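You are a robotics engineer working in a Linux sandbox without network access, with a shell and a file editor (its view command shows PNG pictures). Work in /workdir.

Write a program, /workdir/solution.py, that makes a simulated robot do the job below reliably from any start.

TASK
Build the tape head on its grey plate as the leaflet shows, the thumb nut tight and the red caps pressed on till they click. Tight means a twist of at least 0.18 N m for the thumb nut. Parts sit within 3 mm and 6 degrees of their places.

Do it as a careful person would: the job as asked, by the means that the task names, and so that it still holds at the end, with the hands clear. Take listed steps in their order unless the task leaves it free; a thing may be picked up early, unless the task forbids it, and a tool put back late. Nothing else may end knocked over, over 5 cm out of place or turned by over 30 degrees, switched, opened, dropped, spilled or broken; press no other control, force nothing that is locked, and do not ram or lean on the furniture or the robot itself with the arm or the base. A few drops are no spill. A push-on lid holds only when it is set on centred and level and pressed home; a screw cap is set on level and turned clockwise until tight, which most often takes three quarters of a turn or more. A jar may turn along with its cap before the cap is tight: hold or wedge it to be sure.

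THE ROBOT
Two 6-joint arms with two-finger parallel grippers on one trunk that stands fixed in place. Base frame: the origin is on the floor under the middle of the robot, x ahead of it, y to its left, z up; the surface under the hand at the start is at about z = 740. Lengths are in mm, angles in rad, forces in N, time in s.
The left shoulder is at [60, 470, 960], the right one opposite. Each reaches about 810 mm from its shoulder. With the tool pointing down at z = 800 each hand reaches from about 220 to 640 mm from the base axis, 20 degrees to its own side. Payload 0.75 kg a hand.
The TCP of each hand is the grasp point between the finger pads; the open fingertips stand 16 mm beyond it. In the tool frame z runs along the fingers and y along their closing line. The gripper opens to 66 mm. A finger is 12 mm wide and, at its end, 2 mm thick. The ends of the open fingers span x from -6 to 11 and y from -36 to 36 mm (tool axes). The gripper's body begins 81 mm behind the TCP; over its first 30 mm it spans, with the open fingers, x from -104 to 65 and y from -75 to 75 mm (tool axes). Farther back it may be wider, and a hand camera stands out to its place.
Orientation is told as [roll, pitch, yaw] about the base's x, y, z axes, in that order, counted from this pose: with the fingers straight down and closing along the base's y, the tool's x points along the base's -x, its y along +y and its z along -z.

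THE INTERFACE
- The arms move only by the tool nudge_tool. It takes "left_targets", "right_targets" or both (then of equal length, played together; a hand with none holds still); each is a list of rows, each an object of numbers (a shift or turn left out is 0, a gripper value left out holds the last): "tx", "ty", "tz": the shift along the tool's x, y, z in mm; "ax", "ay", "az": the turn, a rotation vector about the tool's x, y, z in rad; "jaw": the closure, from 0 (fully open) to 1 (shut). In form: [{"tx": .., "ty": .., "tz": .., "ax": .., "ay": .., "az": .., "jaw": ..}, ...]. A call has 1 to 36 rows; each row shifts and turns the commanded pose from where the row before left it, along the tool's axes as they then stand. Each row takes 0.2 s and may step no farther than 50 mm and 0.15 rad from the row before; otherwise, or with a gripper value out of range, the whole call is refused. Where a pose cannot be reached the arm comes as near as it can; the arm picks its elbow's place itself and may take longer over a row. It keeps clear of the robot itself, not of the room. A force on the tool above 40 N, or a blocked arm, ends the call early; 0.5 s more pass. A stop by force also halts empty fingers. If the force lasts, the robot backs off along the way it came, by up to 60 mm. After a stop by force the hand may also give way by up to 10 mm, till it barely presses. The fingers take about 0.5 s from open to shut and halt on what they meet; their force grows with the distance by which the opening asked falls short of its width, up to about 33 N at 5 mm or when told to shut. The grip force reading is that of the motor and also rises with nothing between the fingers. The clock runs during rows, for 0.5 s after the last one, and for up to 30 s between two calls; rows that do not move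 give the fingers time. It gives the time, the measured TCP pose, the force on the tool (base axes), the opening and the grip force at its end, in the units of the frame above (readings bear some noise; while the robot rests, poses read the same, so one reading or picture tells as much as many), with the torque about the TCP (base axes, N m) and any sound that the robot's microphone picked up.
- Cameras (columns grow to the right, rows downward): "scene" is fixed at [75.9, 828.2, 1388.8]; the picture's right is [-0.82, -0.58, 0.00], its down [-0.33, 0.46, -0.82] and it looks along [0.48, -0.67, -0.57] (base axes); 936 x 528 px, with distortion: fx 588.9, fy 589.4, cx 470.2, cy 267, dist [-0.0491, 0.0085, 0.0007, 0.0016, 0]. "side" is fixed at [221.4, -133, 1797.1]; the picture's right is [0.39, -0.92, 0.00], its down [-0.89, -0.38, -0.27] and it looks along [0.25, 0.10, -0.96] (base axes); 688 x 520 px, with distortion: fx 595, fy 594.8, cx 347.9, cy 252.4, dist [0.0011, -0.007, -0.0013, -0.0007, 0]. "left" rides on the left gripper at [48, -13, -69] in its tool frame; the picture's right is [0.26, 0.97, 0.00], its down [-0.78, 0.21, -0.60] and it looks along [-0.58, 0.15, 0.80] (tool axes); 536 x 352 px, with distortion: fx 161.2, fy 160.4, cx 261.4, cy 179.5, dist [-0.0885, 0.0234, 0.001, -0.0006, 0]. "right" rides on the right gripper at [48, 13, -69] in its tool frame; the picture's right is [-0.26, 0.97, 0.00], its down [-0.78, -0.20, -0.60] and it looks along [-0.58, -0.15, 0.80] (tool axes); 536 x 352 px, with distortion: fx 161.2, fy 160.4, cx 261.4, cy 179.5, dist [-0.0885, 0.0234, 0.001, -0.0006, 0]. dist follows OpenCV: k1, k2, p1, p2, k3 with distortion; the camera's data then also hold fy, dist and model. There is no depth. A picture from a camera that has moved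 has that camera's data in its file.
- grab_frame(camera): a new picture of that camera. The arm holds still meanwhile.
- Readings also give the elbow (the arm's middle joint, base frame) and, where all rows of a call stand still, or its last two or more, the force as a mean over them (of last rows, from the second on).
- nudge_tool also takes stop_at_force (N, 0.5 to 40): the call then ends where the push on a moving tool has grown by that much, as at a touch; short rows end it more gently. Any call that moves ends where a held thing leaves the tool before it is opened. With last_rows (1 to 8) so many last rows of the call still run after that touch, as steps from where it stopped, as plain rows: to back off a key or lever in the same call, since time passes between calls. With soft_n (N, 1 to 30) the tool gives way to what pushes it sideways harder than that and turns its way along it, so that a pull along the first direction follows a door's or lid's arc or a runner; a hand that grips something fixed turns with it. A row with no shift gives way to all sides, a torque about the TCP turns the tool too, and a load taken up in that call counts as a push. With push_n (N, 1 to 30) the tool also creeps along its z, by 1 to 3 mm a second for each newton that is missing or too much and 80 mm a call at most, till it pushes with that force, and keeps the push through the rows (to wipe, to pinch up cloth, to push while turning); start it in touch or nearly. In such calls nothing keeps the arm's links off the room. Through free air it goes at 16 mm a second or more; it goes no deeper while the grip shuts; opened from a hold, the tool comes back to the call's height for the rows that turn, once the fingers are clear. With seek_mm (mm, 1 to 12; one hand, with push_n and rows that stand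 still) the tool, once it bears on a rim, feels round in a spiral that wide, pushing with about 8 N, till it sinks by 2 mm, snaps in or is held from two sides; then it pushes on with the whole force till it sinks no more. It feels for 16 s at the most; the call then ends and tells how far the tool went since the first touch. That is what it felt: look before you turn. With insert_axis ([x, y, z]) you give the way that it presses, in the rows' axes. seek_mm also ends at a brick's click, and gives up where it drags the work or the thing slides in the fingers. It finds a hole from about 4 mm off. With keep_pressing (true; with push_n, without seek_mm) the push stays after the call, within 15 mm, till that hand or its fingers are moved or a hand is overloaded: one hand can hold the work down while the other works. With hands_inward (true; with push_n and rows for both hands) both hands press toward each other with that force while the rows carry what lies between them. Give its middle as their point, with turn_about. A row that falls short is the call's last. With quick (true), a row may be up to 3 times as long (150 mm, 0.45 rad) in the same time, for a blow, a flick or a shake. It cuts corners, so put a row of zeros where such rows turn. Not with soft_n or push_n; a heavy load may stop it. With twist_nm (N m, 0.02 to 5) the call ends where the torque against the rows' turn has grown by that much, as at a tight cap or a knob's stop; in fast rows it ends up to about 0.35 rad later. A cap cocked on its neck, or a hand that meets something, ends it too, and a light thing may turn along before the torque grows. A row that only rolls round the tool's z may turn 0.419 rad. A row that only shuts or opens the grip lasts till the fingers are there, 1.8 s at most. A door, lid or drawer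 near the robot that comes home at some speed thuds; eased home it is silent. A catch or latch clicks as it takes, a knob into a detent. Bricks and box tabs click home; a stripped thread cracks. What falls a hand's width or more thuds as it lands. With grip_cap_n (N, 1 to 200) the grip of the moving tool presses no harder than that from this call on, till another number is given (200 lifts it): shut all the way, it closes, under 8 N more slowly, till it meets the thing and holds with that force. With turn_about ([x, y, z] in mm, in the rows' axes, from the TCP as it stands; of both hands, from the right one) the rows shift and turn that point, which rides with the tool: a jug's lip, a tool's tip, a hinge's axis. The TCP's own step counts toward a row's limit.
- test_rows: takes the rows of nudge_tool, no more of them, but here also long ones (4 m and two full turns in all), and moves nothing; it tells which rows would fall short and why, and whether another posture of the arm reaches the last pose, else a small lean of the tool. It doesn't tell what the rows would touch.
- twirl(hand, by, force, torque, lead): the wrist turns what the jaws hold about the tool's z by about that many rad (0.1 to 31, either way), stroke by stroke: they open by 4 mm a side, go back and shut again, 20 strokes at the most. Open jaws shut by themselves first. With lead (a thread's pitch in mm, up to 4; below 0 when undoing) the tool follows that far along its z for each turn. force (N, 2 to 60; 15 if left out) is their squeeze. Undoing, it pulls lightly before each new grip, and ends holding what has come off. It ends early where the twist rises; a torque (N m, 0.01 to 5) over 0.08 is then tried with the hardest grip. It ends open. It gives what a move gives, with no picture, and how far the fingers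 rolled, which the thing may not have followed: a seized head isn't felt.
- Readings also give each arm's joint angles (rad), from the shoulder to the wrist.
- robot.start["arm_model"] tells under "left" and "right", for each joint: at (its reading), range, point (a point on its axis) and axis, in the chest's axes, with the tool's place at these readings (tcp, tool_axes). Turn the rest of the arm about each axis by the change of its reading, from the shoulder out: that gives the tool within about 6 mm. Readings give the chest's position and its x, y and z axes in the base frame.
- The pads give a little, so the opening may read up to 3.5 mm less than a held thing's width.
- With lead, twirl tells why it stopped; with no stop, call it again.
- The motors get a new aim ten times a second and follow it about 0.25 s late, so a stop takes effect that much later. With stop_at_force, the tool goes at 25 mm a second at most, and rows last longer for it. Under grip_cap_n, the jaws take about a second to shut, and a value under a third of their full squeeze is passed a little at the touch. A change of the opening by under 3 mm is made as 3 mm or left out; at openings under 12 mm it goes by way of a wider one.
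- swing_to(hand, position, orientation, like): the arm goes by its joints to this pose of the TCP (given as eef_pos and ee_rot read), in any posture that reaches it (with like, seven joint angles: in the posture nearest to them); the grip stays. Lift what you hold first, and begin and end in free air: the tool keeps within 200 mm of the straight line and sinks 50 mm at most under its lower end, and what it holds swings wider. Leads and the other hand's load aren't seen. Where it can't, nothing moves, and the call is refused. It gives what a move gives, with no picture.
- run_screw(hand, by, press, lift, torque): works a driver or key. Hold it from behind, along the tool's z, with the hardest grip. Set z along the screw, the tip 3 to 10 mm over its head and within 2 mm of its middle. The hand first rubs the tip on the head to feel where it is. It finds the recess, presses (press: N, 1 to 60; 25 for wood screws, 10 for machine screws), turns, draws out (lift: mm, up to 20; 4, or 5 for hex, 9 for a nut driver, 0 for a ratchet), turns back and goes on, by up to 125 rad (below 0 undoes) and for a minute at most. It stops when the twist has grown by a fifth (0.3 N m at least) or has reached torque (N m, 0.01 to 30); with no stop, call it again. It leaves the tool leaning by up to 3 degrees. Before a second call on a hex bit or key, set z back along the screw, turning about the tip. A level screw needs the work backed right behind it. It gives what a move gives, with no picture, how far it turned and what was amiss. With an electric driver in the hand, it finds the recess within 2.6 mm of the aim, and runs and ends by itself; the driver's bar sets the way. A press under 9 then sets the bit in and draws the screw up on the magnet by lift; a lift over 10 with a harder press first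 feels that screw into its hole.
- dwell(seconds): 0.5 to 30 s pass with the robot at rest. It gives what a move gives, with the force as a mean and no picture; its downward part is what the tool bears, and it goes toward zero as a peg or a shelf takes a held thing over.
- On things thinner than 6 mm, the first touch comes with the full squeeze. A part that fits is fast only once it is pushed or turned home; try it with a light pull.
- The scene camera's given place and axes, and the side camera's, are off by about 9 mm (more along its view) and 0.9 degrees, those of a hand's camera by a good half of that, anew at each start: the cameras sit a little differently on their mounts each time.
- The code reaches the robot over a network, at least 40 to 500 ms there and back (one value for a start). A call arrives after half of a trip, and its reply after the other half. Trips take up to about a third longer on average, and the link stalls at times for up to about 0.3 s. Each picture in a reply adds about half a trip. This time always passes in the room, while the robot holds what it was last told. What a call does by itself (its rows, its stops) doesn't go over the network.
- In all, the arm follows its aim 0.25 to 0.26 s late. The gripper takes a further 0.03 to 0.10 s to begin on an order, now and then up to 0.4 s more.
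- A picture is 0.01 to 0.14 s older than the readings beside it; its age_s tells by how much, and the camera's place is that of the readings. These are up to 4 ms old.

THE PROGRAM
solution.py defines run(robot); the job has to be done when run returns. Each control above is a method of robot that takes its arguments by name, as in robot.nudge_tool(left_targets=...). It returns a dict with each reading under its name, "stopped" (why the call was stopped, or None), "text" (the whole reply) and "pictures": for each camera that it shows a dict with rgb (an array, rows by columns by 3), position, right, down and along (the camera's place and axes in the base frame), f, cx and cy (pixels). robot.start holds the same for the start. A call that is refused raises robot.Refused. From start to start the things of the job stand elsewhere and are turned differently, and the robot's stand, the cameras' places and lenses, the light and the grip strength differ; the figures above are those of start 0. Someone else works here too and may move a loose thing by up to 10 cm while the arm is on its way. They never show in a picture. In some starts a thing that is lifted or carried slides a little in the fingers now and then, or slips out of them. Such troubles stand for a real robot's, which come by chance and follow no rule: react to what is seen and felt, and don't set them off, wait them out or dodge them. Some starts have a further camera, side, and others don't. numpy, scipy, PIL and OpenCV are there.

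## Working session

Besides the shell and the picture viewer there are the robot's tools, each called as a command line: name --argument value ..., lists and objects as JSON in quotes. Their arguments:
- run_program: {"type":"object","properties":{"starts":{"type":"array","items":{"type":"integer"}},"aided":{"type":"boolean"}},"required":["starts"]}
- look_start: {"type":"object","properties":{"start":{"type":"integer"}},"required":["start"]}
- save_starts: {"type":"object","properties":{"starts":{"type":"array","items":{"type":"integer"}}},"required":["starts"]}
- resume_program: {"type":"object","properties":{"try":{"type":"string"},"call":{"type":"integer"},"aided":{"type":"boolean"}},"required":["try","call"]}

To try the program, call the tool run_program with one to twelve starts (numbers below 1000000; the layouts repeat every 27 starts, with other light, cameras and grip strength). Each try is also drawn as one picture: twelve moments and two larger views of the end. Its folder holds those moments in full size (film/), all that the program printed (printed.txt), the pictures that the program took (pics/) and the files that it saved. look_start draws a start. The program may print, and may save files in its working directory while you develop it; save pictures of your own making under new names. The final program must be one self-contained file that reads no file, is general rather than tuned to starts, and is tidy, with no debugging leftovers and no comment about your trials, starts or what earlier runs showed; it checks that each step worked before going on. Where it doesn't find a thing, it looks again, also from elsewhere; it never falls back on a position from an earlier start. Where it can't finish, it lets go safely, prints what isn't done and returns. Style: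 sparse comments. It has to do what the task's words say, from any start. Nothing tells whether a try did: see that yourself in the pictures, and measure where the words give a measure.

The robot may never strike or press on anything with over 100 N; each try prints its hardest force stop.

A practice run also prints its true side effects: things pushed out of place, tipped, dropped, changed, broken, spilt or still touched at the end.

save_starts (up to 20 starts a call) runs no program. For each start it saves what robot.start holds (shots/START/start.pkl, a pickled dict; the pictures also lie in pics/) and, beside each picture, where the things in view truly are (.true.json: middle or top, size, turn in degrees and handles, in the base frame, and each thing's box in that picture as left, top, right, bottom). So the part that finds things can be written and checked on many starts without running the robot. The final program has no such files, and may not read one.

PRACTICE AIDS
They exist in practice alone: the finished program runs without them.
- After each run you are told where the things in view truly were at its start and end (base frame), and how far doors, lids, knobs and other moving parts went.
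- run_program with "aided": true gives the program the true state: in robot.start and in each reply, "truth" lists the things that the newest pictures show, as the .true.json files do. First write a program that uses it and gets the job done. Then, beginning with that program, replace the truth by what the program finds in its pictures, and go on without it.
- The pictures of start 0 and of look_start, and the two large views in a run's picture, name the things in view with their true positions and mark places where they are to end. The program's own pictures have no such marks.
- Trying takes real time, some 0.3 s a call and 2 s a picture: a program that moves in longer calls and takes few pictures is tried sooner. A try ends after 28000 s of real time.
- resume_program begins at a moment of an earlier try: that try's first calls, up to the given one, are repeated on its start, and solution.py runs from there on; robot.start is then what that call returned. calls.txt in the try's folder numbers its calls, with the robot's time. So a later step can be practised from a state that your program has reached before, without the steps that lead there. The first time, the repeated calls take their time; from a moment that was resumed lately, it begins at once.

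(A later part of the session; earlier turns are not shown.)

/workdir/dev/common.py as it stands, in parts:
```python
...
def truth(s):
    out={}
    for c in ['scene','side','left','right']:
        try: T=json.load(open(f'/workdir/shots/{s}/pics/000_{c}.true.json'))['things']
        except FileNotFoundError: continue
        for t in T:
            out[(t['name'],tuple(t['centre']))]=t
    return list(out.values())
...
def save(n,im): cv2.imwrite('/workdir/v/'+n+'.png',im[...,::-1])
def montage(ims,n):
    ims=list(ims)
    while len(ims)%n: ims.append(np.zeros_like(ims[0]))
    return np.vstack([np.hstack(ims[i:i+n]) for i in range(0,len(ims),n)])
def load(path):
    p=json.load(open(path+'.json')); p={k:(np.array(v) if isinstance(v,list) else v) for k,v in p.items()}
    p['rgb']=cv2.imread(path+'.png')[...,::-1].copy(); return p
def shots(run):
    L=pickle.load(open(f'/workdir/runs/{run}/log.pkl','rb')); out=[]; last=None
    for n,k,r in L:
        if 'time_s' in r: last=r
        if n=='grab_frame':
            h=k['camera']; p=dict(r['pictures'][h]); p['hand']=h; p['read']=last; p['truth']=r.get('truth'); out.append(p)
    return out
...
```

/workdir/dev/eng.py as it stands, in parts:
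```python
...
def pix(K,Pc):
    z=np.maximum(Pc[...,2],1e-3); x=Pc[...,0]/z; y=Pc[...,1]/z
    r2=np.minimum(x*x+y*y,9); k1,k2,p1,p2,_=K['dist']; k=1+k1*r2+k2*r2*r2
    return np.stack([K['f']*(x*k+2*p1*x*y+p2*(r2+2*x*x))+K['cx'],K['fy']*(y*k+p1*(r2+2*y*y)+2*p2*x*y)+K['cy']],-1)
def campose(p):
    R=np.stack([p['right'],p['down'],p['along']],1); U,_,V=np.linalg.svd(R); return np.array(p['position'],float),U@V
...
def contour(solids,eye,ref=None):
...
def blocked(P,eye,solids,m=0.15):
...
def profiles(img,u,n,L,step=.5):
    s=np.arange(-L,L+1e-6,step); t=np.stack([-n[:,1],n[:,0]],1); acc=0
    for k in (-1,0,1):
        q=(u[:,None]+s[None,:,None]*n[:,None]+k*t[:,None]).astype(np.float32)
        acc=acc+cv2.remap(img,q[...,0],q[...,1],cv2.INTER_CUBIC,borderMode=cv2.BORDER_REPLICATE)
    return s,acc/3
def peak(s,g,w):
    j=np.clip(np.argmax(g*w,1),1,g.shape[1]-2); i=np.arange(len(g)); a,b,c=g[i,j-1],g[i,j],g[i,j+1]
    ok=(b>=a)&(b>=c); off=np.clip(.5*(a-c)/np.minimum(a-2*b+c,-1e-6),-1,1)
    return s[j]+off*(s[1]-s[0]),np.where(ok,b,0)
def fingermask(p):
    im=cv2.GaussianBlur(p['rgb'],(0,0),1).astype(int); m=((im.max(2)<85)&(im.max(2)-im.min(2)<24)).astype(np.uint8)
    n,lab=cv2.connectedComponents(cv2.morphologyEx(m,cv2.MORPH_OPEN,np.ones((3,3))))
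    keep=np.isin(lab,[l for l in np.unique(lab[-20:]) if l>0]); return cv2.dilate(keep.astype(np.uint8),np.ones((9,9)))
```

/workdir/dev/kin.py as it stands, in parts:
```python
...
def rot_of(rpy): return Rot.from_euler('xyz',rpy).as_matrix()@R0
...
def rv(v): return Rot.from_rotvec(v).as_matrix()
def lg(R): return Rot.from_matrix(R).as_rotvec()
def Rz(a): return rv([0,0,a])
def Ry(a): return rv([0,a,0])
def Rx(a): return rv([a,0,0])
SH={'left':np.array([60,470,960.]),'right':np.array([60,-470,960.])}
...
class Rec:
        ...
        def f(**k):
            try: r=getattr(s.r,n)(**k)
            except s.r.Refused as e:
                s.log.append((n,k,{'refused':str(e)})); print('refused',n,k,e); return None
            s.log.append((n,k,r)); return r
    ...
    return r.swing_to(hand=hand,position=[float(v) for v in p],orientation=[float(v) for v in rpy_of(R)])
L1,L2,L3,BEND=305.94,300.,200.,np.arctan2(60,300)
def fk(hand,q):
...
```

View /workdir/v/a.png

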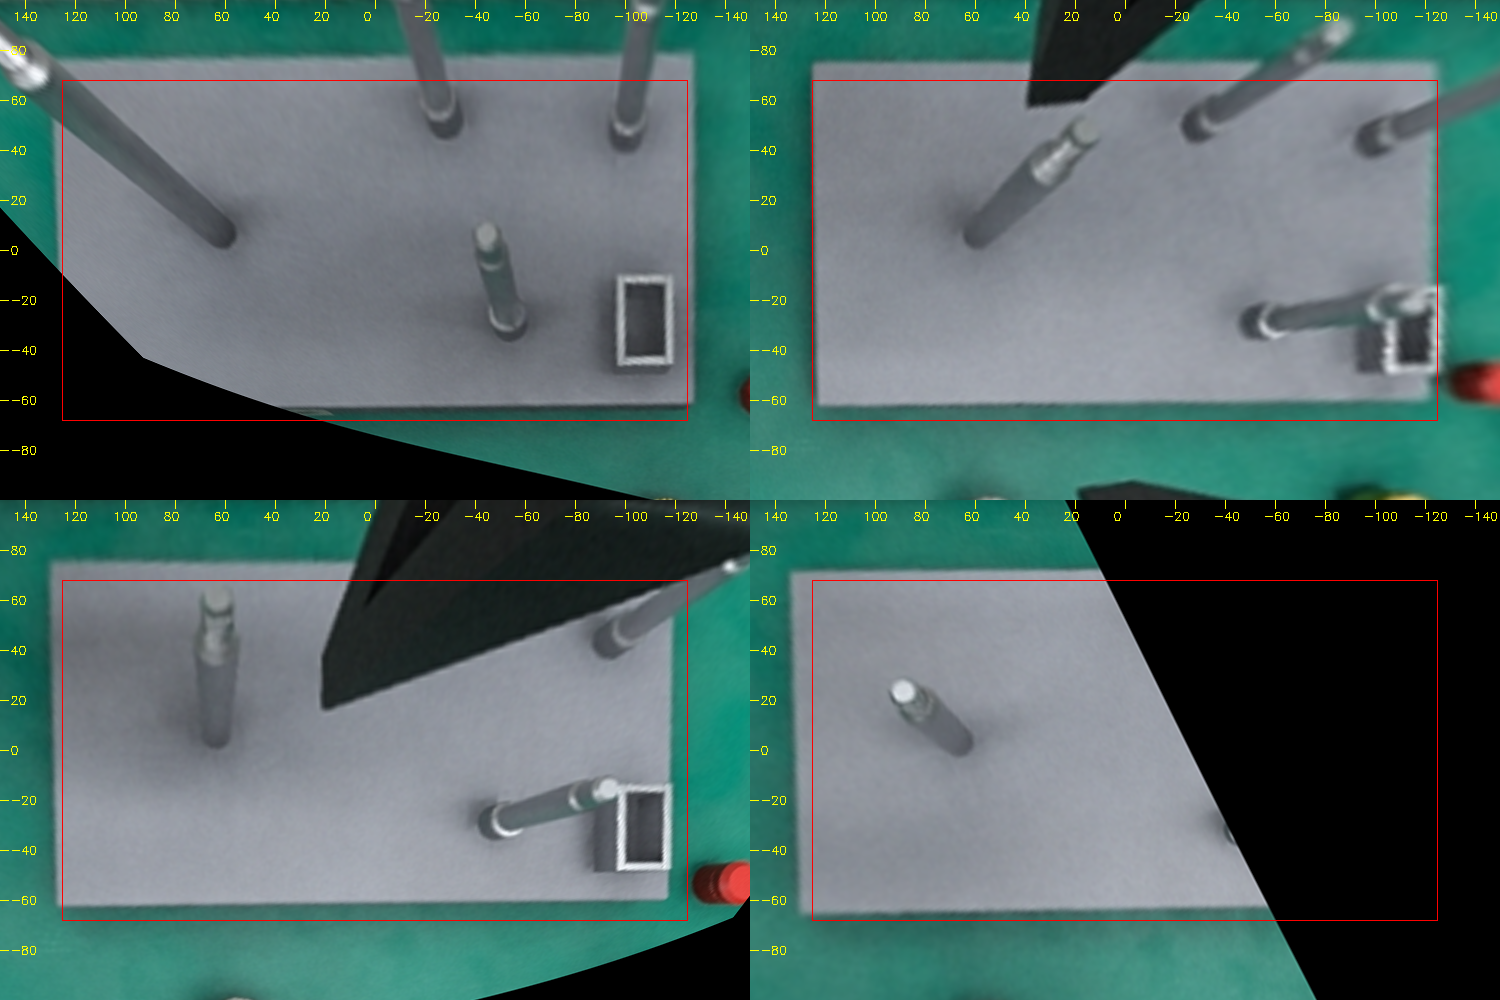

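```bash
cd /workdir/dev; cat > ba.py <<'E'
from common import *
from eng import *
import scipy.sparse as sp, scipy.sparse.linalg as sl, sys
SHAPE=dict(pw=68,pl=125,pt=10,sx=0,sy=60,sr=6,sz=81,tr=4,tz=98,sc=3,
 p1x=42,p1y=-28,p2x=38,p2y=-98,p3x=-36,p3y=-52,cr=7,cz=16,pr=5,pz=56,qr=4,qz=66,
 kx=-40,ky=-105,kw=17,kl=11,kiw=14,kil=8,kz=22,
 ring_r=22,ring_h=10,ring_b=6.5,hub_r=60,hub_f=3,hub_d=37.5,hub_dh=28,hub_di=34,hub_br=13,hub_h=34,hub_b=6.5,
 roll_r=55,roll_h=30,roll_b=38,disc_r=46,disc_f=3,disc_br=15,disc_h=16,disc_b=6.5,sl_r=11,sl_h=12,sl_b=6.5,
 g_r=14,g_f=3,g_w=11,g_h=38,g_b=5.5,pi_r=16,pi_h=38,pi_b=5.5,nut_r=15,nut_h=17,nut_b=4,cap_r=9,cap_h=13,w_x=7,w_y=13,w_h=46)
def model(name,s):
    g=lambda *k:[s[x] for x in k]
    if 'plate' in name:
        m=[('b',-s['pw'],s['pw'],-s['pl'],s['pl'],0,s['pt'],'bts'),('t',s['sx'],s['sy'],s['pt'],s['sz'],s['sr'],s['sr'],0,'bs'),('t',s['sx'],s['sy'],s['sz'],s['tz'],s['tr'],s['tr'],0,'s'),('t',s['sx'],s['sy'],s['tz'],s['tz']+1,s['tr'],s['sc'],0,'t')]
        for k in '123':
            x,y=g(f'p{k}x',f'p{k}y')
            m+=[('t',x,y,s['pt'],s['cz'],s['cr'],s['cr'],0,'bts'),('t',x,y,s['cz'],s['pz'],s['pr'],s['pr'],0,'st'),('t',x,y,s['pz'],s['qz'],s['qr'],s['qr'],0,'st')]
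        m+=[('b',s['kx']-s['kw'],s['kx']+s['kw'],s['ky']-s['kl'],s['ky']+s['kl'],s['pt'],s['kz'],'t'),('b',s['kx']-s['kiw'],s['kx']+s['kiw'],s['ky']-s['kil'],s['ky']+s['kil'],s['kz']-.01,s['kz'],'t')]
        return m
    t=lambda z0,z1,r,b,f:('t',0,0,z0,z1,r,r,b,f)
    if 'ring' in name: return [t(0,*g('ring_h','ring_r','ring_b'),'btsh')]
    if 'hub' in name: return [t(0,*g('hub_f','hub_r'),0,'bt'),t(*g('hub_f','hub_dh','hub_d','hub_di'),'tsh'),t(*g('hub_f','hub_h','hub_br','hub_b'),'th')]
    if 'tape roll' in name: return [t(0,*g('roll_h','roll_r','roll_b'),'btsh')]
    if 'disc' in name: return [t(0,*g('disc_f','disc_r'),0,'bt'),t(*g('disc_f','disc_h','disc_br','disc_b'),'bth')]
    if 'sleeve' in name: return [t(0,*g('sl_h','sl_r','sl_b'),'th')]
    if 'guide' in name: return [t(0,*g('g_f','g_r'),0,'b'),t(s['g_f'],s['g_h']-s['g_f'],s['g_w'],0,'s'),t(s['g_h']-s['g_f'],*g('g_h','g_r','g_b'),'th')]
    if 'pinch' in name: return [t(0,*g('pi_h','pi_r','pi_b'),'btsh')]
    if 'nut' in name: return [t(0,*g('nut_h','nut_r','nut_b'),'th')]
    if 'cap' in name: return [t(0,*g('cap_h','cap_r'),0,'bts')]
    if 'wiper' in name: return [('b',-s['w_x'],s['w_x'],-s['w_y'],s['w_y'],0,s['w_h'],'bts')]
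def assoc(p,o,s,L,detail):
    C,R=p['pose']; Ro=Rz(o['yaw']); eye=Ro.T@(C-o['pos']); m=model(o['name'],s)
    P,T,O,F=contour(m,eye,model(o['name'],SHAPE))
    W=lambda P:(P@Ro.T+o['pos']-C)@R
    Pc=W(P); u=pix(p,Pc); t=pix(p,W(P+.1*T))-u; t/=np.linalg.norm(t,axis=1)[:,None]+1e-9; n=np.stack([t[:,1],-t[:,0]],1)
    n*=np.sign(((pix(p,W(P+.1*O))-u)*n).sum(1)+1e-9)[:,None]
    ok=(Pc[:,2]>25)&(np.linalg.norm(Pc,axis=1)<420)&(u[:,0]>6)&(u[:,0]<530)&(u[:,1]>6)&(u[:,1]<346)&(np.hypot(Pc[:,0],Pc[:,1])<2*Pc[:,2])
    ok&=~blocked(P,eye,m)
    ok[ok]&=p['fm'][u[ok,1].astype(int),u[ok,0].astype(int)]==0
    i=np.nonzero(ok)[0]
    if len(i)<8: return None
    far=P[i]+O[i]*.8; sil=~blocked(far,eye,m)&~blocked(far,far+(far-eye),m)&np.array([f[-1]!='h' for f in F[i]])
    sx,pr=profiles(p['f32'],u[i],n[i],L+2.5)
    w=np.exp(-.5*(sx/L)**2)*(np.abs(sx)<=L)
    ch=pr@([0,1,-1.] if 'disc' in o['name'] else [-1,1,0.])
    gg=np.gradient(ch,axis=1)*2; dg,sg=peak(sx,gg,w)
    j=np.clip(np.round((dg-sx[0])*2).astype(int)+4,0,len(sx)-1); oc=pr[np.arange(len(i)),j]; green=(oc[:,1]-oc[:,0])>.35*oc[:,1]
    gl=np.linalg.norm(np.gradient(pr,axis=1),axis=2)*2/1.7; dl,sl_=peak(sx,gl,w)
    useg=sil&green&(sg>12)
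    usel=~useg&(sl_>7)&detail&~(sil&np.array([f[:2] in('0b','0t','0s') for f in F[i]]))
    d=np.where(useg,dg,dl); k=useg|usel
    if k.sum()<5: return None
    return dict(p=p,o=o,i=i[k],n=n[i][k],q=(u[i]+d[:,None]*n[i])[k],eye=eye,w=np.where(useg,1,.6)[k],F=F[i][k],g=useg[k])
def res(a,s,dc=np.zeros(6),do=np.zeros(3),P=None):
    p,o=a['p'],a['o']; C,R=p['pose']; C=C+dc[:3]; R=rv(dc[3:]/100)@R
    if P is None: P=a['P']
    return ((pix(p,(P@Rz(o['yaw']+do[2]/100).T+o['pos']+[do[0],do[1],0]-C)@R)-a['q'])*a['n']).sum(1)
def pts(a,s): return contour(model(a['o']['name'],s),a['eye'],model(a['o']['name'],SHAPE))[0][a['i']]
def step(pics,objs,s,L,detail,free):
    A=[a for p in pics for o in objs if o['run']==p['run'] for a in [assoc(p,o,s,L,detail)] if a]
    keys=list(s); N=6*len(pics)+3*len(objs)+len(keys); H=np.zeros((N,N)); g=np.zeros(N); allr=[]
    for a in A:
        a['P']=pts(a,s); r=res(a,s); a['r']=r; cols=[];J=[]
        for k in range(6): J.append((res(a,s,dc=np.eye(6)[k]*.01)-r)/.01); cols.append(6*a['p']['id']+k)
        if free:
            for k in range(3): J.append((res(a,s,do=np.eye(3)[k]*.01)-r)/.01); cols.append(6*len(pics)+3*a['o']['id']+k)
            m0=model(a['o']['name'],s)
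            for j,k in enumerate(keys):
                s2=dict(s); s2[k]+=.01
                if model(a['o']['name'],s2)!=m0: J.append((res(a,s2,P=pts(a,s2))-r)/.01); cols.append(N-len(keys)+j)
        J=np.array(J).T; c=max(.35,L/4); w=a['w']/(1+(r/c)**2)/c**2/3
        H[np.ix_(cols,cols)]+=J.T@(w[:,None]*J); g[cols]+=J.T@(w*r); allr.append(r)
    for p in pics: p['H']=H[6*p['id']:6*p['id']+6,6*p['id']:6*p['id']+6].copy()
    x=np.concatenate([np.r_[p['pose'][0]-p['pose0'][0],lg(p['pose'][1]@p['pose0'][1].T)*100] for p in pics]+[np.r_[(o['pos']-o['pos0'])[:2],(o['yaw']-o['yaw0'])*100] for o in objs]+[[s[k]-SHAPE[k] for k in keys]])
    sig=np.r_[np.tile([10,10,10,4,4,4],len(pics)),np.concatenate([[.05,.05,.02] if 'plate' in o['name'] else [.4,.4,1] for o in objs]),[3.]*len(keys)]
    d=-np.linalg.solve(H+np.diag(sig**-2.),g+x/sig**2)
    for p in pics: e=d[6*p['id']:][:6]; p['pose']=(p['pose'][0]+e[:3],rv(e[3:]/100)@p['pose'][1])
    if free:
        for o in objs: e=d[6*len(pics)+3*o['id']:][:3]; o['pos']=o['pos']+[e[0],e[1],0]; o['yaw']+=e[2]/100
        for j,k in enumerate(keys): s[k]+=d[N-len(keys)+j]
    r=np.concatenate(allr); print(L,len(r),np.median(np.abs(r)).round(3),flush=True); return A
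if __name__=='__main__':
    pics=[];objs=[]
    for st in (1,8,13):
        run=f'006_start{st}'; T=truth(st)
        for t in T:
            if model(t['name'],SHAPE) is None or (st==1 and 'nut' in t['name']): continue
            pos=np.array(t['centre'][:2]+[740.]); yaw=np.radians(t['yaw']) if 'wiper' in t['name'] else 0.
            objs.append(dict(run=run,name=t['name'],pos=pos,pos0=pos,yaw=yaw,yaw0=yaw,id=len(objs)))
        for k,p in enumerate(shots(run)):
            if 30<=k<36 or k>=63: continue
            p.update(run=run,k=k,id=len(pics),pose=campose(p),pose0=campose(p),fm=fingermask(p),f32=cv2.GaussianBlur(p['rgb'].astype(np.float32),(0,0),.6)); pics.append(p)
    s={k:float(v) for k,v in SHAPE.items()}
    for L in (14,12,10,8,6,4,3): A=step(pics,objs,s,L,False,False)
    for L in (4,3,3,2,2,1.5,1.5): A=step(pics,objs,s,L,True,True)
    print({k:round(float(v),2) for k,v in s.items()})
    for p in pics: p.pop('f32')
    pickle.dump((pics,objs,s,A),open('ba.pkl','wb'))
E
time python3 ba.py; cat > t2.py <<'E'
from ba import *
pics,objs,s,A=pickle.load(open('ba.pkl','rb'))
ims=[]
for run,k in (('006_start8',12),('006_start8',3),('006_start13',58),('006_start1',10)):
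    p=[p for p in pics if p['run']==run and p['k']==k][0]
    im=cv2.resize(p['rgb'],None,fx=3,fy=3,interpolation=cv2.INTER_CUBIC)
    for a in A:
        if a['p'] is p:
            for q,r,g,n in zip(a['q'],a['r'],a['g'],a['n']):
                cv2.circle(im,tuple(np.round((q+r*n)*3+1).astype(int)),1,(255,0,0) if abs(r)>.6 else (255,255,0) if g else (0,0,255),-1)
    ims.append(im[::-1,::-1][500:,400:1350])
save('a',montage(ims,2))
E
python3 t2.py
```

```text
14 41386 3.344
12 46269 0.513
10 47024 0.338
8 46894 0.32
6 45961 0.306
4 43333 0.29
3 40336 0.222
4 94512 0.42
3 92875 0.223
3 93988 0.195
2 85713 0.161
2 86175 0.154
1.5 79066 0.134
1.5 79278 0.13
{'pw': 67.89, 'pl': 125.08, 'pt': 12.32, 'sx': 0.27, 'sy': 60.05, 'sr': 5.94, 'sz': 80.99, 'tr': 4.02, 'tz': 96.79, 'sc': 2.73, 'p1x': 42.35, 'p1y': -28.1, 'p2x': 36.24, 'p2y': -98.25, 'p3x': -35.81, 'p3y': -52.18, 'cr': 6.77, 'cz': 21.3, 'pr': 4.96, 'pz': 59.68, 'qr': 4.07, 'qz': 67.9, 'kx': -39.88, 'ky': -104.24, 'kw': 16.29, 'kl': 10.54, 'kiw': 13.37, 'kil': 8.46, 'kz': 23.88, 'ring_r': 22.05, 'ring_h': 9.06, 'ring_b': 6.16, 'hub_r': 59.96, 'hub_f': 2.4, 'hub_d': 36.48, 'hub_dh': 27.65, 'hub_di': 34.16, 'hub_br': 11.81, 'hub_h': 32.37, 'hub_b': 6.15, 'roll_r': 54.87, 'roll_h': 29.23, 'roll_b': 37.32, 'disc_r': 45.78, 'disc_f': 2.17, 'disc_br': 14.53, 'disc_h': 14.01, 'disc_b': 6.11, 'sl_r': 11.08, 'sl_h': 10.49, 'sl_b': 6.2, 'g_r': 14.2, 'g_f': 3.0, 'g_w': 11.05, 'g_h': 36.82, 'g_b': 5.25, 'pi_r': 15.83, 'pi_h': 35.64, 'pi_b': 5.25, 'nut_r': 15.21, 'nut_h': 15.81, 'nut_b': 4.24, 'cap_r': 8.92, 'cap_h': 11.1, 'w_x': 6.94, 'w_y': 12.79, 'w_h': 44.26}
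real	2m24.108s
user	2m53.232s
sys	0m1.341s
```

View /workdir/v/a.png

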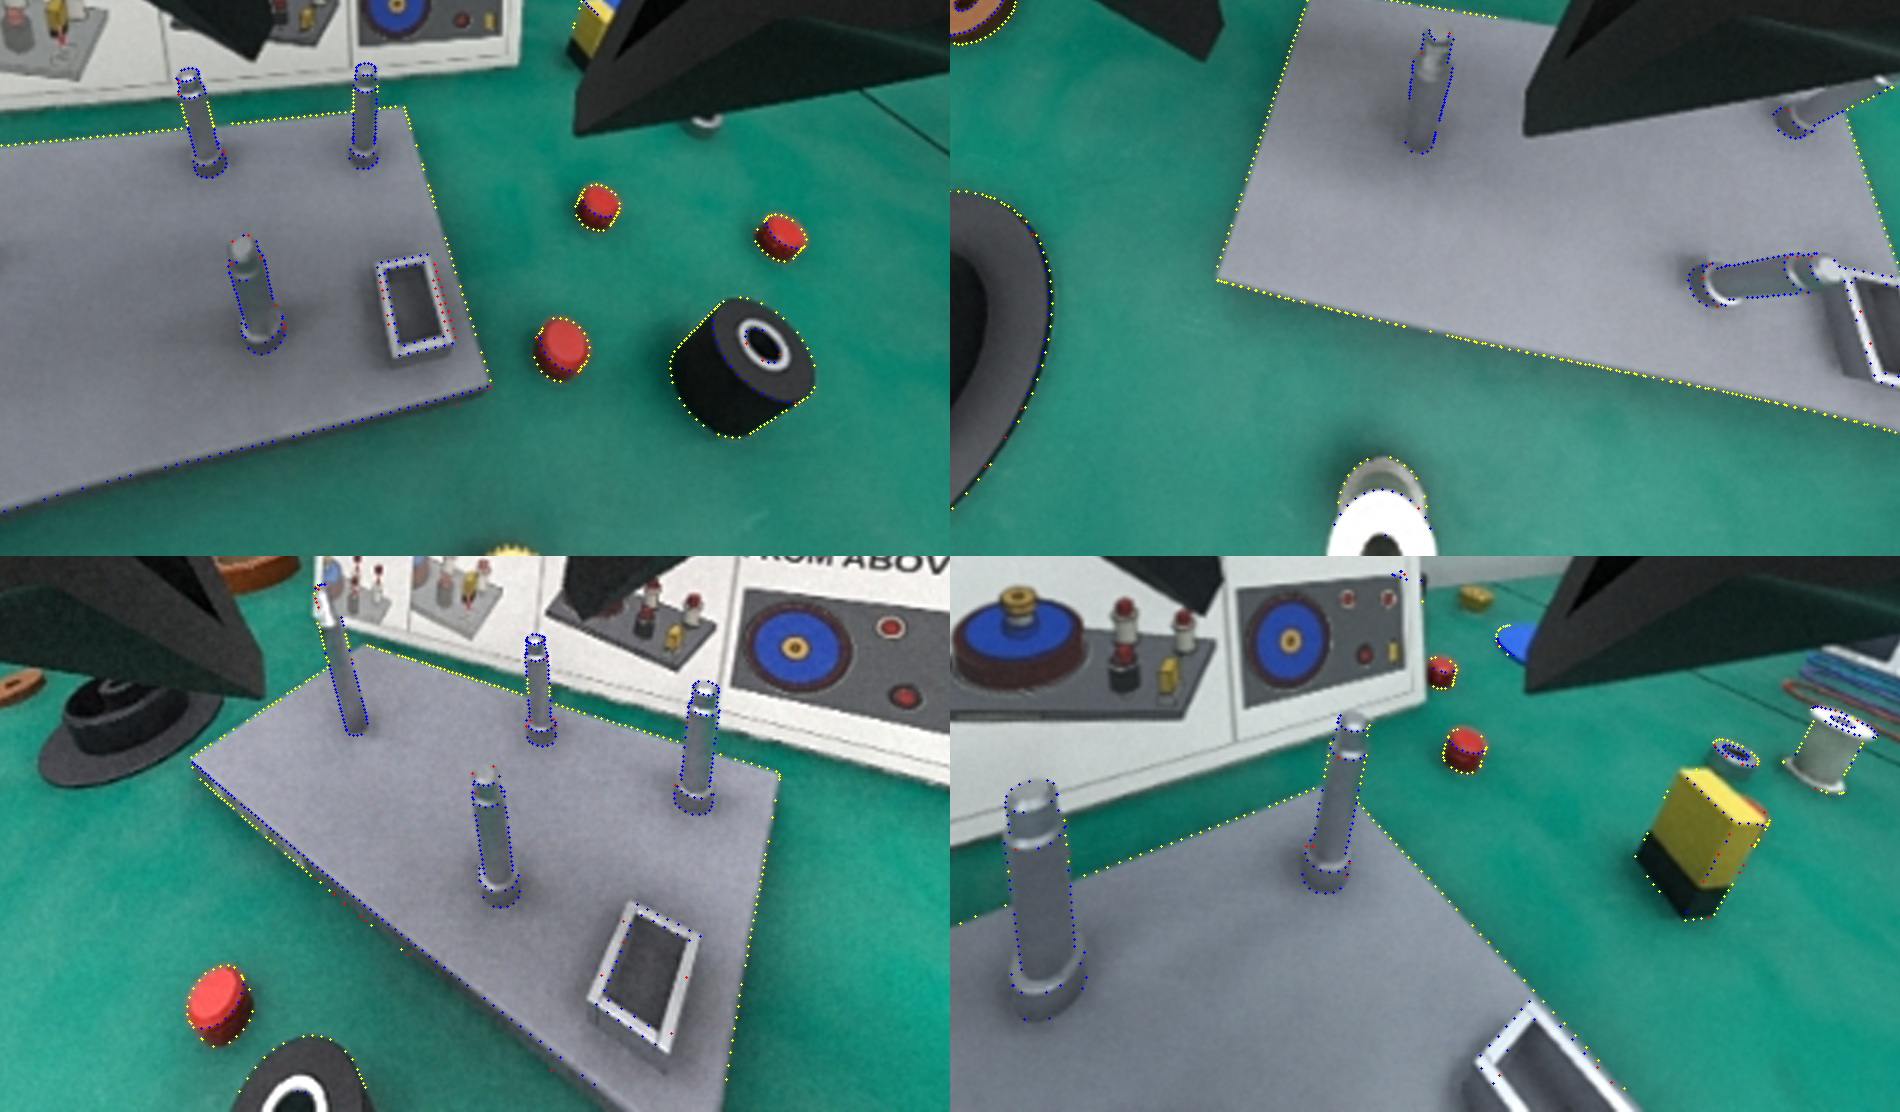

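```bash
cd /workdir/dev; python3 - <<'E'
import re
s=open('kin.py').read()
s=s[:s.index('L1,L2,L3')]
s+='''
L1,L2,L3=305.86,300.03,199.75
FLANGE=np.array([[0,0,1],[0,1,0],[-1,0,0.]])
def fk(hand,q):
    "q: yaw, upper arm from vertical, elbow bend, roll, wrist, twist"
    R=Rz(q[0])@Ry(q[1]-np.pi/2); p=SH[hand]+R[:,0]*L1
    R=R@Ry(q[2]); p=p+R[:,0]*L2
    R=R@Rx(q[3])@Ry(q[4])@Rx(q[5])
    return p+R[:,0]*L3,R@FLANGE
def ik(hand,p,R):
    w=np.asarray(p)-R[:,2]*L3-SH[hand]; d=np.linalg.norm(w)
    q0=np.arctan2(w[1],w[0]); q2=np.arccos(np.clip((d*d-L1*L1-L2*L2)/(2*L1*L2),-1,1))
    q1=np.arctan2(np.hypot(w[0],w[1]),w[2])-np.arctan2(L2*np.sin(q2),L1+L2*np.cos(q2))
    M=(Rz(q0)@Ry(q1+q2-np.pi/2)).T@R@FLANGE.T
    return np.array([q0,q1,q2,np.arctan2(M[1,0],-M[2,0]),np.arccos(np.clip(M[0,0],-1,1)),np.arctan2(M[0,1],M[0,2])])
'''
open('kin.py','w').write(s)
E
cat > t3.py <<'E'
from ba import *
from scipy.optimize import least_squares
np.set_printoptions(precision=1,suppress=True,linewidth=170)
pics,objs,s,A=pickle.load(open('ba.pkl','rb'))
def grav(h,q):
    e=np.zeros((6,3)); 
    def U(q):
        R=Rz(q[0])@Ry(q[1]-np.pi/2); el=R[:,0]*L1; w=el+(R@Ry(q[2]))[:,0]*L2; p,Rt=fk(h,q)
        return (1.0*el[2]*.7+0.9*(el[2]+w[2])/2+0.9*(w[2]+Rt[2,2]*80))/1000*9.81
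    return np.array([-(U(q+d*1e-4)-U(q))/1e-4 for d in np.eye(6)])
if __name__=='__main__':
 for run in ('006_start1','006_start8','006_start13'):
  for h in ('left','right'):
    D=[]
    for p in pics:
        if p['run']!=run or p['hand']!=h: continue
        cov=np.linalg.inv(p['H']+1e-6*np.eye(6)); sd=np.sqrt(np.diag(cov))
        if sd[:3].max()>.7: continue
        r=p['read']; P=np.array(r[h+'_eef_pos']); R=rot_of(r[h+'_ee_rot']); q=ik(h,P,R)
        C0,R0c=p['pose0']; D.append((q,R.T@(C0-P),R.T@R0c,p,grav(h,q),r))
    mp=np.mean([d[1] for d in D],0); mR=Rot.from_matrix([d[2] for d in D]).mean().as_matrix()
    def err(x):
        out=[]
        for q,_,_,p,g,r in D:
            P,R=fk(h,q+(x[:6]+g*np.r_[0,x[12],x[13],x[14],x[14],0])/1000)
            C=P+R@(mp+x[6:9]); Rc=R@rv(x[9:12]/1000)@mR
            out.append(np.r_[p['pose'][0]-C,lg(p['pose'][1]@Rc.T)*1000])
        return np.array(out)
    sig=np.r_[[30]*6,[5]*3,[9]*3,5,5,20]
    f=least_squares(lambda x:np.r_[(err(x)/[.6,.6,.6,3,3,3]).ravel(),x/sig],np.zeros(15),loss='soft_l1')
    print(run,h,len(D),'mount',mp,'x',f.x); e=err(f.x); print('   raw rms',np.sqrt((err(f.x*0)**2).mean(0)),' res rms',np.sqrt((e**2).mean(0)))
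    if run=='006_start8' and h=='left':
        for d,ee,e0 in zip(D,e,err(f.x*0)): print(d[3]['k'],(d[0]*57.3).round(),e0,ee)
E
python3 t3.py
```

```text
006_start1 left 26 mount [ 48.2 -12.8 -69. ] x [ 19.1  24.8  -4.1 -31.9  22.7  35.4   1.4  -0.8  -3.8  10.7   1.3   2.2  -1.5  -1.9   8.2]
   raw rms [ 2.4  5.1  2.3 14.8 39.1  7.8]  res rms [0.7 1.4 0.6 4.2 9.8 1.6]
006_start1 right 22 mount [ 48.1  12.1 -69.2] x [ 18.4   3.3   4.1 -42.5   0.2   0.   -0.1   8.9   3.7   8.6 -15.3  -0.7   0.2  -2.3  -6.2]
   raw rms [ 7.4  9.6  6.  20.2 40.4 40. ]  res rms [ 2.9  1.4  2.  10.   6.1  7. ]
006_start8 left 27 mount [ 48.  -12.5 -69.1] x [ 12.5  10.4  -0.1 -29.2   9.4  31.5   1.9  -1.6  -2.5   4.    2.4   2.2  -0.8  -1.5   6.9]
   raw rms [ 1.3  2.8  2.5 14.8 24.3  9.8]  res rms [0.6 0.7 0.4 2.5 3.9 1.2]
0 [-44.  38.  66.  -0.  76.  -0.] [ -0.4   2.7   3.  -16.   29.3 -14.3] [-0.   0.4 -0.2  1.5  0.  -0.4]
1 [-51.  37.  72.   0.  62.  -0.] [ -0.6   3.2   2.8  -9.4  26.9 -11.8] [-0.3  0.4  0.2 -0.7  0.   0.5]
2 [-40.  43.  66.   0.  72.  -0.] [ -0.9   2.7   2.9 -17.7  27.5 -12.3] [-0.4  0.4 -0.2  1.3 -0.3 -0.8]
3 [-42.  42.  70.   0.  70. -40.] [ -0.6   1.2   3.7 -18.2  27.1 -12.5] [-0.3  0.6 -0.1  2.5  0.5 -2.5]
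4 [-42.  42.  70.   0.  71. -86.] [  1.3  -0.6   3.5 -18.6  27.2 -11.1] [ 0.2  0.  -0.2  3.   3.8 -0.7]
5 [-44.  39.  74.   0.  70.  40.] [  0.8   4.1   1.7 -16.7  30.8 -10.5] [ 0.3  0.7 -0.3 -2.9  1.9 -0.3]
6 [-45.  38.  69.   0.  75.  92.] [  3.1   3.9   0.7 -14.2  31.6 -15.1] [ 0.5  0.4 -0.3 -2.4  5.1 -2.3]
7 [ -47.   33.   71.    0.   78. -149.] [  4.5   0.2   2.6 -17.9  31.6 -14. ] [ 1.5  1.1  0.3 -1.2  9.6  0.3]
8 [-53.  42.  73.   0.  43.  -0.] [-0.2  3.3  1.7 -3.  22.5 -8.1] [-0.3 -0.4 -0.  -0.8  1.8  0.1]
9 [-48.  45.  73.  -0.  28.   0.] [ 0.2  4.   1.  -1.3 15.6 -3.8] [-0.2 -0.5  0.1 -2.6 -0.   0.3]
10 [-51.  49.  70.  -0.  23.   0.] [ 0.6  4.1  0.5  1.9 15.3 -4.2] [-0.3 -0.8 -0.  -1.8  1.7 -1.6]
11 [-56.  47.  74.   0.  27.  -0.] [ 0.5  3.9  1.   0.3 18.  -4. ] [-0.5 -0.6  0.1 -3.2  2.6 -0.5]
12 [-60.  50.  55.  14.  57. -38.] [-0.4  2.6  2.2  2.1 28.8 -9.6] [-0.1 -0.2  0.2  1.6  2.4  0.2]
13 [-55.  41.  69.   0.  71. -35.] [ -0.8   1.7   3.8 -12.   30.6 -11.1] [-0.6  0.9  0.1  1.8 -0.3 -0.3]
14 [-48.  28.  94.   0.  59. -34.] [ -0.5   1.1   3.4 -15.9  28.9  -7.5] [ 0.2  1.   0.2 -1.7  0.7 -2. ]
15 [-50.  28.  72.  -0.  83. -18.] [  0.    3.1   3.7 -16.8  32.7 -18.6] [ 0.6  1.9  0.2 -0.7  0.4 -2.2]
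16 [-33.  28.  94. -13.  44.  41.] [ -0.2   3.8   1.6 -14.9  17.6  -6.4] [ 0.1  0.4  0.2 -2.9  0.4  1.4]
17 [-37.  23. 111.   1.  14.  -1.] [-0.3  3.6  0.8  0.7 17.8  0.1] [ 0.8 -0.1  0.8 -3.1  1.9 -1.9]
18 [-43.  42.  68.  -0.  88.   0.] [  0.3   2.1   3.6 -22.9  35.1  -9.3] [ 0.   0.6 -0.1  2.7  0.9 -0.9]
19 [-67.  35.  94.  36.  42. -80.] [-0.6  2.   0.7  7.9 18.9  4.2] [-0.   0.3  0.5 -2.6 -4.3 -0.1]
20 [-12.  29.  90.   0.  64.   0.] [ -1.3   0.1   2.6 -24.4  16.8  -6.4] [ 0.1 -0.7 -0.2  4.2  0.2  0.7]
21 [-11.  39.  95.  -0.  47.   0.] [ -1.3   0.6   2.1 -21.   15.9  -2. ] [ 0.5 -0.6 -0.3  2.1 -0.2 -0.8]
22 [ -12.   34.  128. -180.   26.  180.] [-1.1  4.1 -1.7  7.3  9.9 13.9] [-0.  -0.6 -0.7 -4.3 12.5  0.5]
23 [-31.   9. 115.   0.  57.   0.] [  0.1   0.5   2.9 -17.   27.7  -4.2] [1.8 0.4 0.3 1.3 1.7 0.6]
24 [-31.  20. 120.   0.  40.   0.] [ -1.1   0.5   2.5 -13.4  21.5   1.1] [ 0.9 -0.1  0.3 -0.4 -2.3 -0.1]
25 [ -31.   19.  151. -180.   34. -180.] [-0.2  4.1 -2.  14.9  2.  12.9] [ 0.  -0.1 -1.1  0.4  7.9 -1.5]
29 [ -4.  14. 110.   0.  58.   0.] [ -1.2  -1.2   2.6 -22.7  12.8  -3.8] [ 0.3 -0.8  0.   5.8 -1.6  1.3]
006_start8 right 26 mount [ 48.3  12.6 -69.3] x [-14.6  -4.5   4.1  39.8  -1.2 -48.6  -1.6   0.7  -0.3  -7.4  -1.2  -2.6   0.1   1.2  -0.8]
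   raw rms [ 2.6  3.6  0.9 18.5 21.3 16.7]  res rms [0.5 0.4 0.6 2.3 2.  1.4]
006_start13 left 24 mount [ 48.  -12.4 -69.1] x [ 3.7 20.3 -1.7  2.8 13.8 15.3 -6.3 -2.3 -2.7 -0.4 -4.7  1.7 -0.9 -2.7  1.2]
   raw rms [ 5.4  3.4  1.6 12.4  8.  13.5]  res rms [0.6 0.7 0.6 2.6 4.9 0.7]
006_start13 right 27 mount [ 48.2  12.9 -69.3] x [-2.2  7.3 -4.1  2.2 -0.5 22.9  2.  -0.2 -2.9  0.4 -4.9  1.8 -0.4  1.6 -3.6]
   raw rms [ 2.3  2.2  1.  11.5  7.2 25.1]  res rms [0.6 0.5 0.6 3.  1.9 2.8]
```

```bash
cd /workdir/dev; python3 - <<'E'
s=open('t3.py').read()
s=s.replace("q=ik(h,P,R)\n","q=ik(h,P,R)\n        if r[h+'_joint angles'][5]<0: q[3]-=np.pi*np.sign(q[3]); q[5]-=np.pi*np.sign(q[5]); q[4]*=-1\n        if abs(q[4])<.1: continue\n")
s=s.replace("if run=='006_start8' and h=='left':","if run=='006_start1':")
s=s.replace("print(d[3]['k'],(d[0]*57.3).round(),e0,ee)","print(d[3]['k'],(d[0]*57.3).round(),e0,ee,d[5][h+'_force'])")
open('t3.py','w').write(s)
E
python3 t3.py
```

```text
006_start1 left 26 mount [ 48.2 -12.8 -69. ] x [ 18.8  22.8 -20.8 -31.7  27.3  34.7   1.5  -0.7  -2.7  11.    0.3   2.1  -1.4   2.4  -0.1]
   raw rms [ 2.4  5.1  2.3 14.8 39.1  7.8]  res rms [0.7 1.3 0.5 3.4 3.3 1.7]
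0 [-44.  38.  66.   0.  76.  -1.] [  2.2   5.    2.5 -11.6  49.1 -10.6] [ 0.5  0.  -0.3  1.3  0.5 -0.4] [0.1, -0.9, 4.3]
1 [-51.  37.  72.   0.  62.  -0.] [ 2.4  5.9  2.5 -2.9 48.2 -8.3] [ 0.3  0.6  0.7 -1.   3.8  1.3] [8.3, -10.7, -0.4]
2 [-41.  44.  66.   0.  72.   0.] [  2.1   5.    2.8 -14.   47.5  -8. ] [ 0.6 -0.3 -0.1  1.9  0.9 -0.4] [-6.2, 6.1, -0.7]
3 [-42.  42.  70.   0.  70. -40.] [  1.2   3.9   3.4 -16.2  41.1  -7.8] [-0.2  0.   0.1  1.5  0.7 -1.9] [10.5, -9.9, -1.9]
4 [-42.  41.  70.  -0.  71. -86.] [  2.3   2.4   2.3 -12.9  35.4  -7. ] [ 0.1 -0.4 -0.3  2.2  2.9 -0.3] [1.5, -1.5, -4.7]
5 [-44.  39.  73.   0.  70.  40.] [  2.9   6.5   0.5 -10.   49.5  -7.9] [ 0.5  1.2 -1.2 -4.  -1.6 -1.8] [9.4, -8.6, -1.9]
6 [-45.  38.  69.   0.  75.  91.] [ 5.   5.5 -0.3  1.6 49.6 -9.7] [ 1.1  0.3 -0.2 -1.4  1.1 -0.6] [1.3, -0.9, -4.5]
7 [ -47.   33.   71.    0.   78. -149.] [ 5.2  2.2  0.4 -2.4 37.4 -9.7] [ 1.7  0.4  0.3 -1.3  6.2  1.5] [4.6, -4.0, -2.2]
8 [-53.  42.  73.   0.  43.  -0.] [ 2.7  6.5  0.9  4.  42.6 -6.9] [-0.   0.1  0.4 -0.6  6.3 -0.5] [-0.6, 0.8, 4.2]
9 [-48.  45.  74.   0.  28.  -0.] [ 2.6  7.1 -0.9  2.6 33.5 -5. ] [-0.3 -0.5 -0.1 -4.6  3.4 -1.7] [-1.0, 0.6, 3.7]
10 [-51.  49.  70.  -0.  23.   0.] [ 3.   7.1 -1.2  7.  31.2 -3.1] [-0.6 -1.   0.  -3.   4.3 -0.7] [-4.0, 3.8, 2.0]
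11 [-56.  47.  74.   0.  27.   0.] [ 3.2  7.  -0.  10.2 35.8 -2.4] [-0.8 -0.2  0.6 -0.9  7.1  0.3] [6.7, -10.3, -5.2]
12 [-60.  50.  55.  14.  57. -38.] [ 2.8  6.1  0.9  8.2 40.6 -4.5] [ 0.1 -0.2  0.3 -0.8  4.   0.6] [-7.2, 12.5, -0.8]
13 [-55.  41.  69.   0.  71. -34.] [ 2.2  5.4  3.6 -7.3 46.6 -7.8] [-0.1  1.8  0.3  0.5  2.2 -1. ] [6.3, -9.8, -2.7]
14 [-48.  28.  94.   0.  59. -34.] [  1.6   4.    3.1 -10.   42.7  -3. ] [ 0.3  1.8  0.1  0.1  0.4 -2.1] [6.8, -8.2, -1.0]
16 [-33.  28.  94. -13.  44.  41.] [  0.7   6.1  -0.6 -15.2  33.9  -9.3] [-0.6  0.8 -1.4 -3.9 -5.  -1. ] [2.0, -0.7, 3.5]
17 [-37.  23. 111.  -1.  14.   1.] [ 1.4  6.3 -1.   0.3 35.  -1.1] [ 0.4  0.6  0.1 -5.7  4.  -3.7] [7.2, -5.3, -3.2]
18 [-43.  42.  68.  -0.  88.   0.] [  2.8   4.4   4.4 -17.5  53.9  -4.6] [ 0.3  0.6  0.3  4.   0.  -2.4] [-8.4, 7.4, -0.5]
19 [-67.  35.  94.  36.  42. -80.] [ 2.9  6.6 -0.9 16.9 20.2 10.3] [-0.1  2.4 -0.2 -3.5 -2.7 -2.7] [4.1, -10.1, -3.1]
20 [ -4.  21. 101.   0.  60.  -0.] [ -0.4  -0.1   2.7 -32.4  28.8  -0.3] [ 0.7 -2.7 -0.   5.6 -2.1  1.1] [7.8, 0.0, -2.9]
21 [ -3.  32. 106.   0.  42.  -0.] [ -0.7   0.3   2.2 -26.6  26.1   4.3] [ 0.  -2.7 -0.2  5.  -1.7 -1.5] [2.0, -0.1, 4.4]
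22 [ -3.  31. 137.   0. -33.  -0.] [-0.3  4.4 -2.3  7.3 27.1 19.3] [ 0.6 -2.6  0.7 -4.7  2.   3.8] [4.8, -0.4, -5.8]
23 [-27.  11. 112.   0.  58.   0.] [  1.6   1.9   3.1 -20.3  46.   -1.1] [ 1.7  0.1  0.1  1.1  1.6 -0.6] [-6.8, 3.7, -1.6]
24 [-27.  22. 117.   0.  41.   0.] [ -0.4   2.6   2.1 -14.4  35.6   5.1] [-0.7  0.5 -0.5  2.7 -3.9 -0.8] [1.9, -0.2, 3.4]
25 [-27.  20. 148.  -0. -32.  -0.] [ 1.7  6.6 -2.6 16.1 20.8 13.1] [ 0.   0.8 -0.1 -5.1  0.5 -2.1] [5.0, -3.5, -7.3]
29 [ -4.  14. 109.   0.  58.  -0.] [ -0.1  -0.6   2.9 -30.3  29.5  -0.2] [ 0.8 -2.6 -0.1  7.  -2.5  0.3] [8.5, -0.2, -2.9]
006_start1 right 20 mount [ 48.1  12.1 -69.2] x [ 17.5   7.1   3.5 -42.  -20.9  -0.9   1.2   9.4   2.8   8.5   2.3  -0.7  -0.4  -0.6  -8.1]
   raw rms [ 7.5  9.4  6.1 20.5 41.3 38.8]  res rms [ 3.   1.4  2.1 10.   5.7  7. ]
36 [21. 53. 61. -0. 67.  0.] [ -4.7   8.1  -7.6 -32.7 -30.9  38.7] [-0.8 -2.8 -1.4  5.5 -0.5  2.1] [2.1, 0.9, 3.1]
38 [32. 36. 92. -0. 53.  0.] [ -5.9   8.1  -6.7 -26.4 -35.7  45.1] [-0.5 -0.4 -0.5  1.7 -2.6 -0.3] [1.4, 0.5, 3.2]
39 [ 32.  27. 123.  -1.  -9.   1.] [ -6.6  12.7  -3.6 -17.  -27.   50.9] [-0.3 -0.1  0.6 -2.1  0.7  0.3] [5.4, 2.7, -7.1]
40 [ 51.  31. 100.   0.  49.  -0.] [ -7.6   7.   -6.4 -15.1 -39.7  46.9] [ 0.   1.1 -0.3 -0.2 -0.8 -0.4] [0.4, 1.8, 4.0]
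41 [ 51.  23. 130.   1. -12.  -1.] [  3.4  10.4 -13.1  32.7 -54.9  19.9] [ 13.2   0.7  -9.   38.1 -24.3 -30.7] [5.6, 4.7, -5.6]
44 [ 28.  29. 105.  -0.  47.  -0.] [ -5.2   8.1  -6.4 -28.3 -31.1  46.8] [-0.5 -0.  -0.3 -0.3 -1.5 -1.5] [0.8, 1.4, 3.8]
45 [ 28.  21. 134.   0. -14.  -0.] [ -5.8  13.   -3.9 -15.3 -26.2  51.5] [-0.4  0.3  0.1 -0.8 -1.1 -0.2] [6.4, 2.3, -6.6]
46 [44. 46. 74. -0. 60. -0.] [ -7.6   8.   -6.7 -22.4 -41.5  39.7] [ 0.  -0.  -0.4 -0.3 -0.4 -0.8] [1.4, 1.0, 3.4]
50 [39. 39. 87.  0. 55.  0.] [ -6.5   7.9  -6.5 -24.8 -37.1  42.7] [ 0.  -0.1 -0.3 -0.5 -0.1 -1.6] [2.1, 1.7, 3.3]
51 [ 39.  29. 119.  -1.  -7.   1.] [ -7.8  11.9  -3.9 -12.2 -29.3  52.6] [-0.  -0.1  0.4  0.1  1.2  2.8] [7.1, 4.3, -5.3]
52 [39. 62. 43.  0. 74.  0.] [ -7.1   9.1  -6.1 -28.6 -39.   29.1] [ 0.2 -0.8  0.  -0.2  3.3 -1.9] [0.1, 0.9, 3.8]
53 [39. 46. 89. -0.  8.  0.] [ -8.4  12.8  -4.4 -21.5 -37.2  44.7] [-0.5 -0.1  0.1 -3.7 -0.3  1.2] [9.3, 6.3, -5.4]
54 [32. 63. 43.  0. 69. -0.] [ -6.6   6.4  -4.3 -11.  -39.3  31.5] [-0.7 -4.8  1.7 21.9  0.5  2.3] [1.6, 1.6, 5.6]
56 [59. 43. 67.  0. 61.  0.] [ -9.2   8.3  -5.6 -14.1 -47.6  31.8] [ 0.   1.2  0.5 -2.3  1.2 -1. ] [8.2, 11.9, -2.2]
57 [53. 39. 77.  0. 44. -0.] [ -9.1   9.   -5.7 -16.2 -49.8  34.5] [-0.5  0.1 -0.  -1.2 -3.3 -0. ] [8.4, 9.0, -2.9]
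58 [57. 40. 76.  0. 30. -0.] [ -9.8   9.4  -5.4  -9.6 -48.4  36.3] [ 0.2 -0.  -0.4 -0.  -1.   2.7] [-4.2, -6.7, 1.8]
59 [ 67.  47.  59. -10.  61.  36.] [ -8.1  10.9  -5.2  -6.5 -46.7  32.3] [-0.   0.5  0.6  0.6  0.1 -0.5] [-5.1, -11.6, -0.2]
60 [49. 40. 79. -0. 29.  1.] [ -9.1  10.9  -5.3 -18.3 -47.   34. ] [-0.6  0.2 -0.3 -2.1 -2.3 -1.3] [8.2, 9.8, -3.5]
61 [ 55.  37.  63.   9.  68. -34.] [ -9.1   4.8  -4.1 -14.2 -49.3  19.9] [ 0.5  1.4  1.5 -2.4  2.8 -1.4] [1.3, 2.3, -5.1]
62 [ 55.  37.  63.  10.  68. -34.] [ -9.1   4.9  -4.3 -15.6 -50.7  21.2] [ 0.4  1.3  1.4 -3.8  1.4  0.1] [2.1, 2.0, -4.1]
006_start8 left 27 mount [ 48.  -12.5 -69.1] x [ 12.4   9.6  -8.1 -29.4  12.3  31.4   2.   -1.5  -2.1   4.    1.1   2.2  -0.7   0.4   1.1]
   raw rms [ 1.3  2.8  2.5 14.8 24.3  9.8]  res rms [0.6 0.6 0.3 2.7 2.3 1.2]
006_start8 right 22 mount [ 48.3  12.5 -69.2] x [-14.6  -4.6   5.8  39.7  -6.1 -48.6  -1.4   0.7  -0.3  -8.    3.   -2.6   0.    1.1   1.5]
   raw rms [ 2.6  3.4  0.9 20.1 23.1 17.9]  res rms [0.4 0.4 0.7 2.4 2.  1.3]
006_start13 left 24 mount [ 48.  -12.4 -69.1] x [  3.5  17.9 -13.    2.7  16.9  15.2  -6.4  -2.2  -2.3  -0.4  -6.3   1.7  -0.7   0.2  -6. ]
   raw rms [ 5.4  3.4  1.6 12.4  8.  13.5]  res rms [0.7 0.7 0.5 2.2 3.2 0.7]
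006_start13 right 24 mount [ 48.2  12.9 -69.3] x [-2.3  8.9 -3.8  1.8  0.  23.   2.1 -0.  -3.  -0.  -5.4  1.8 -0.5  1.3 -3.9]
   raw rms [ 2.3  2.1  1.  11.2  6.9 25.1]  res rms [0.6 0.4 0.6 3.1 1.9 2.8]
```

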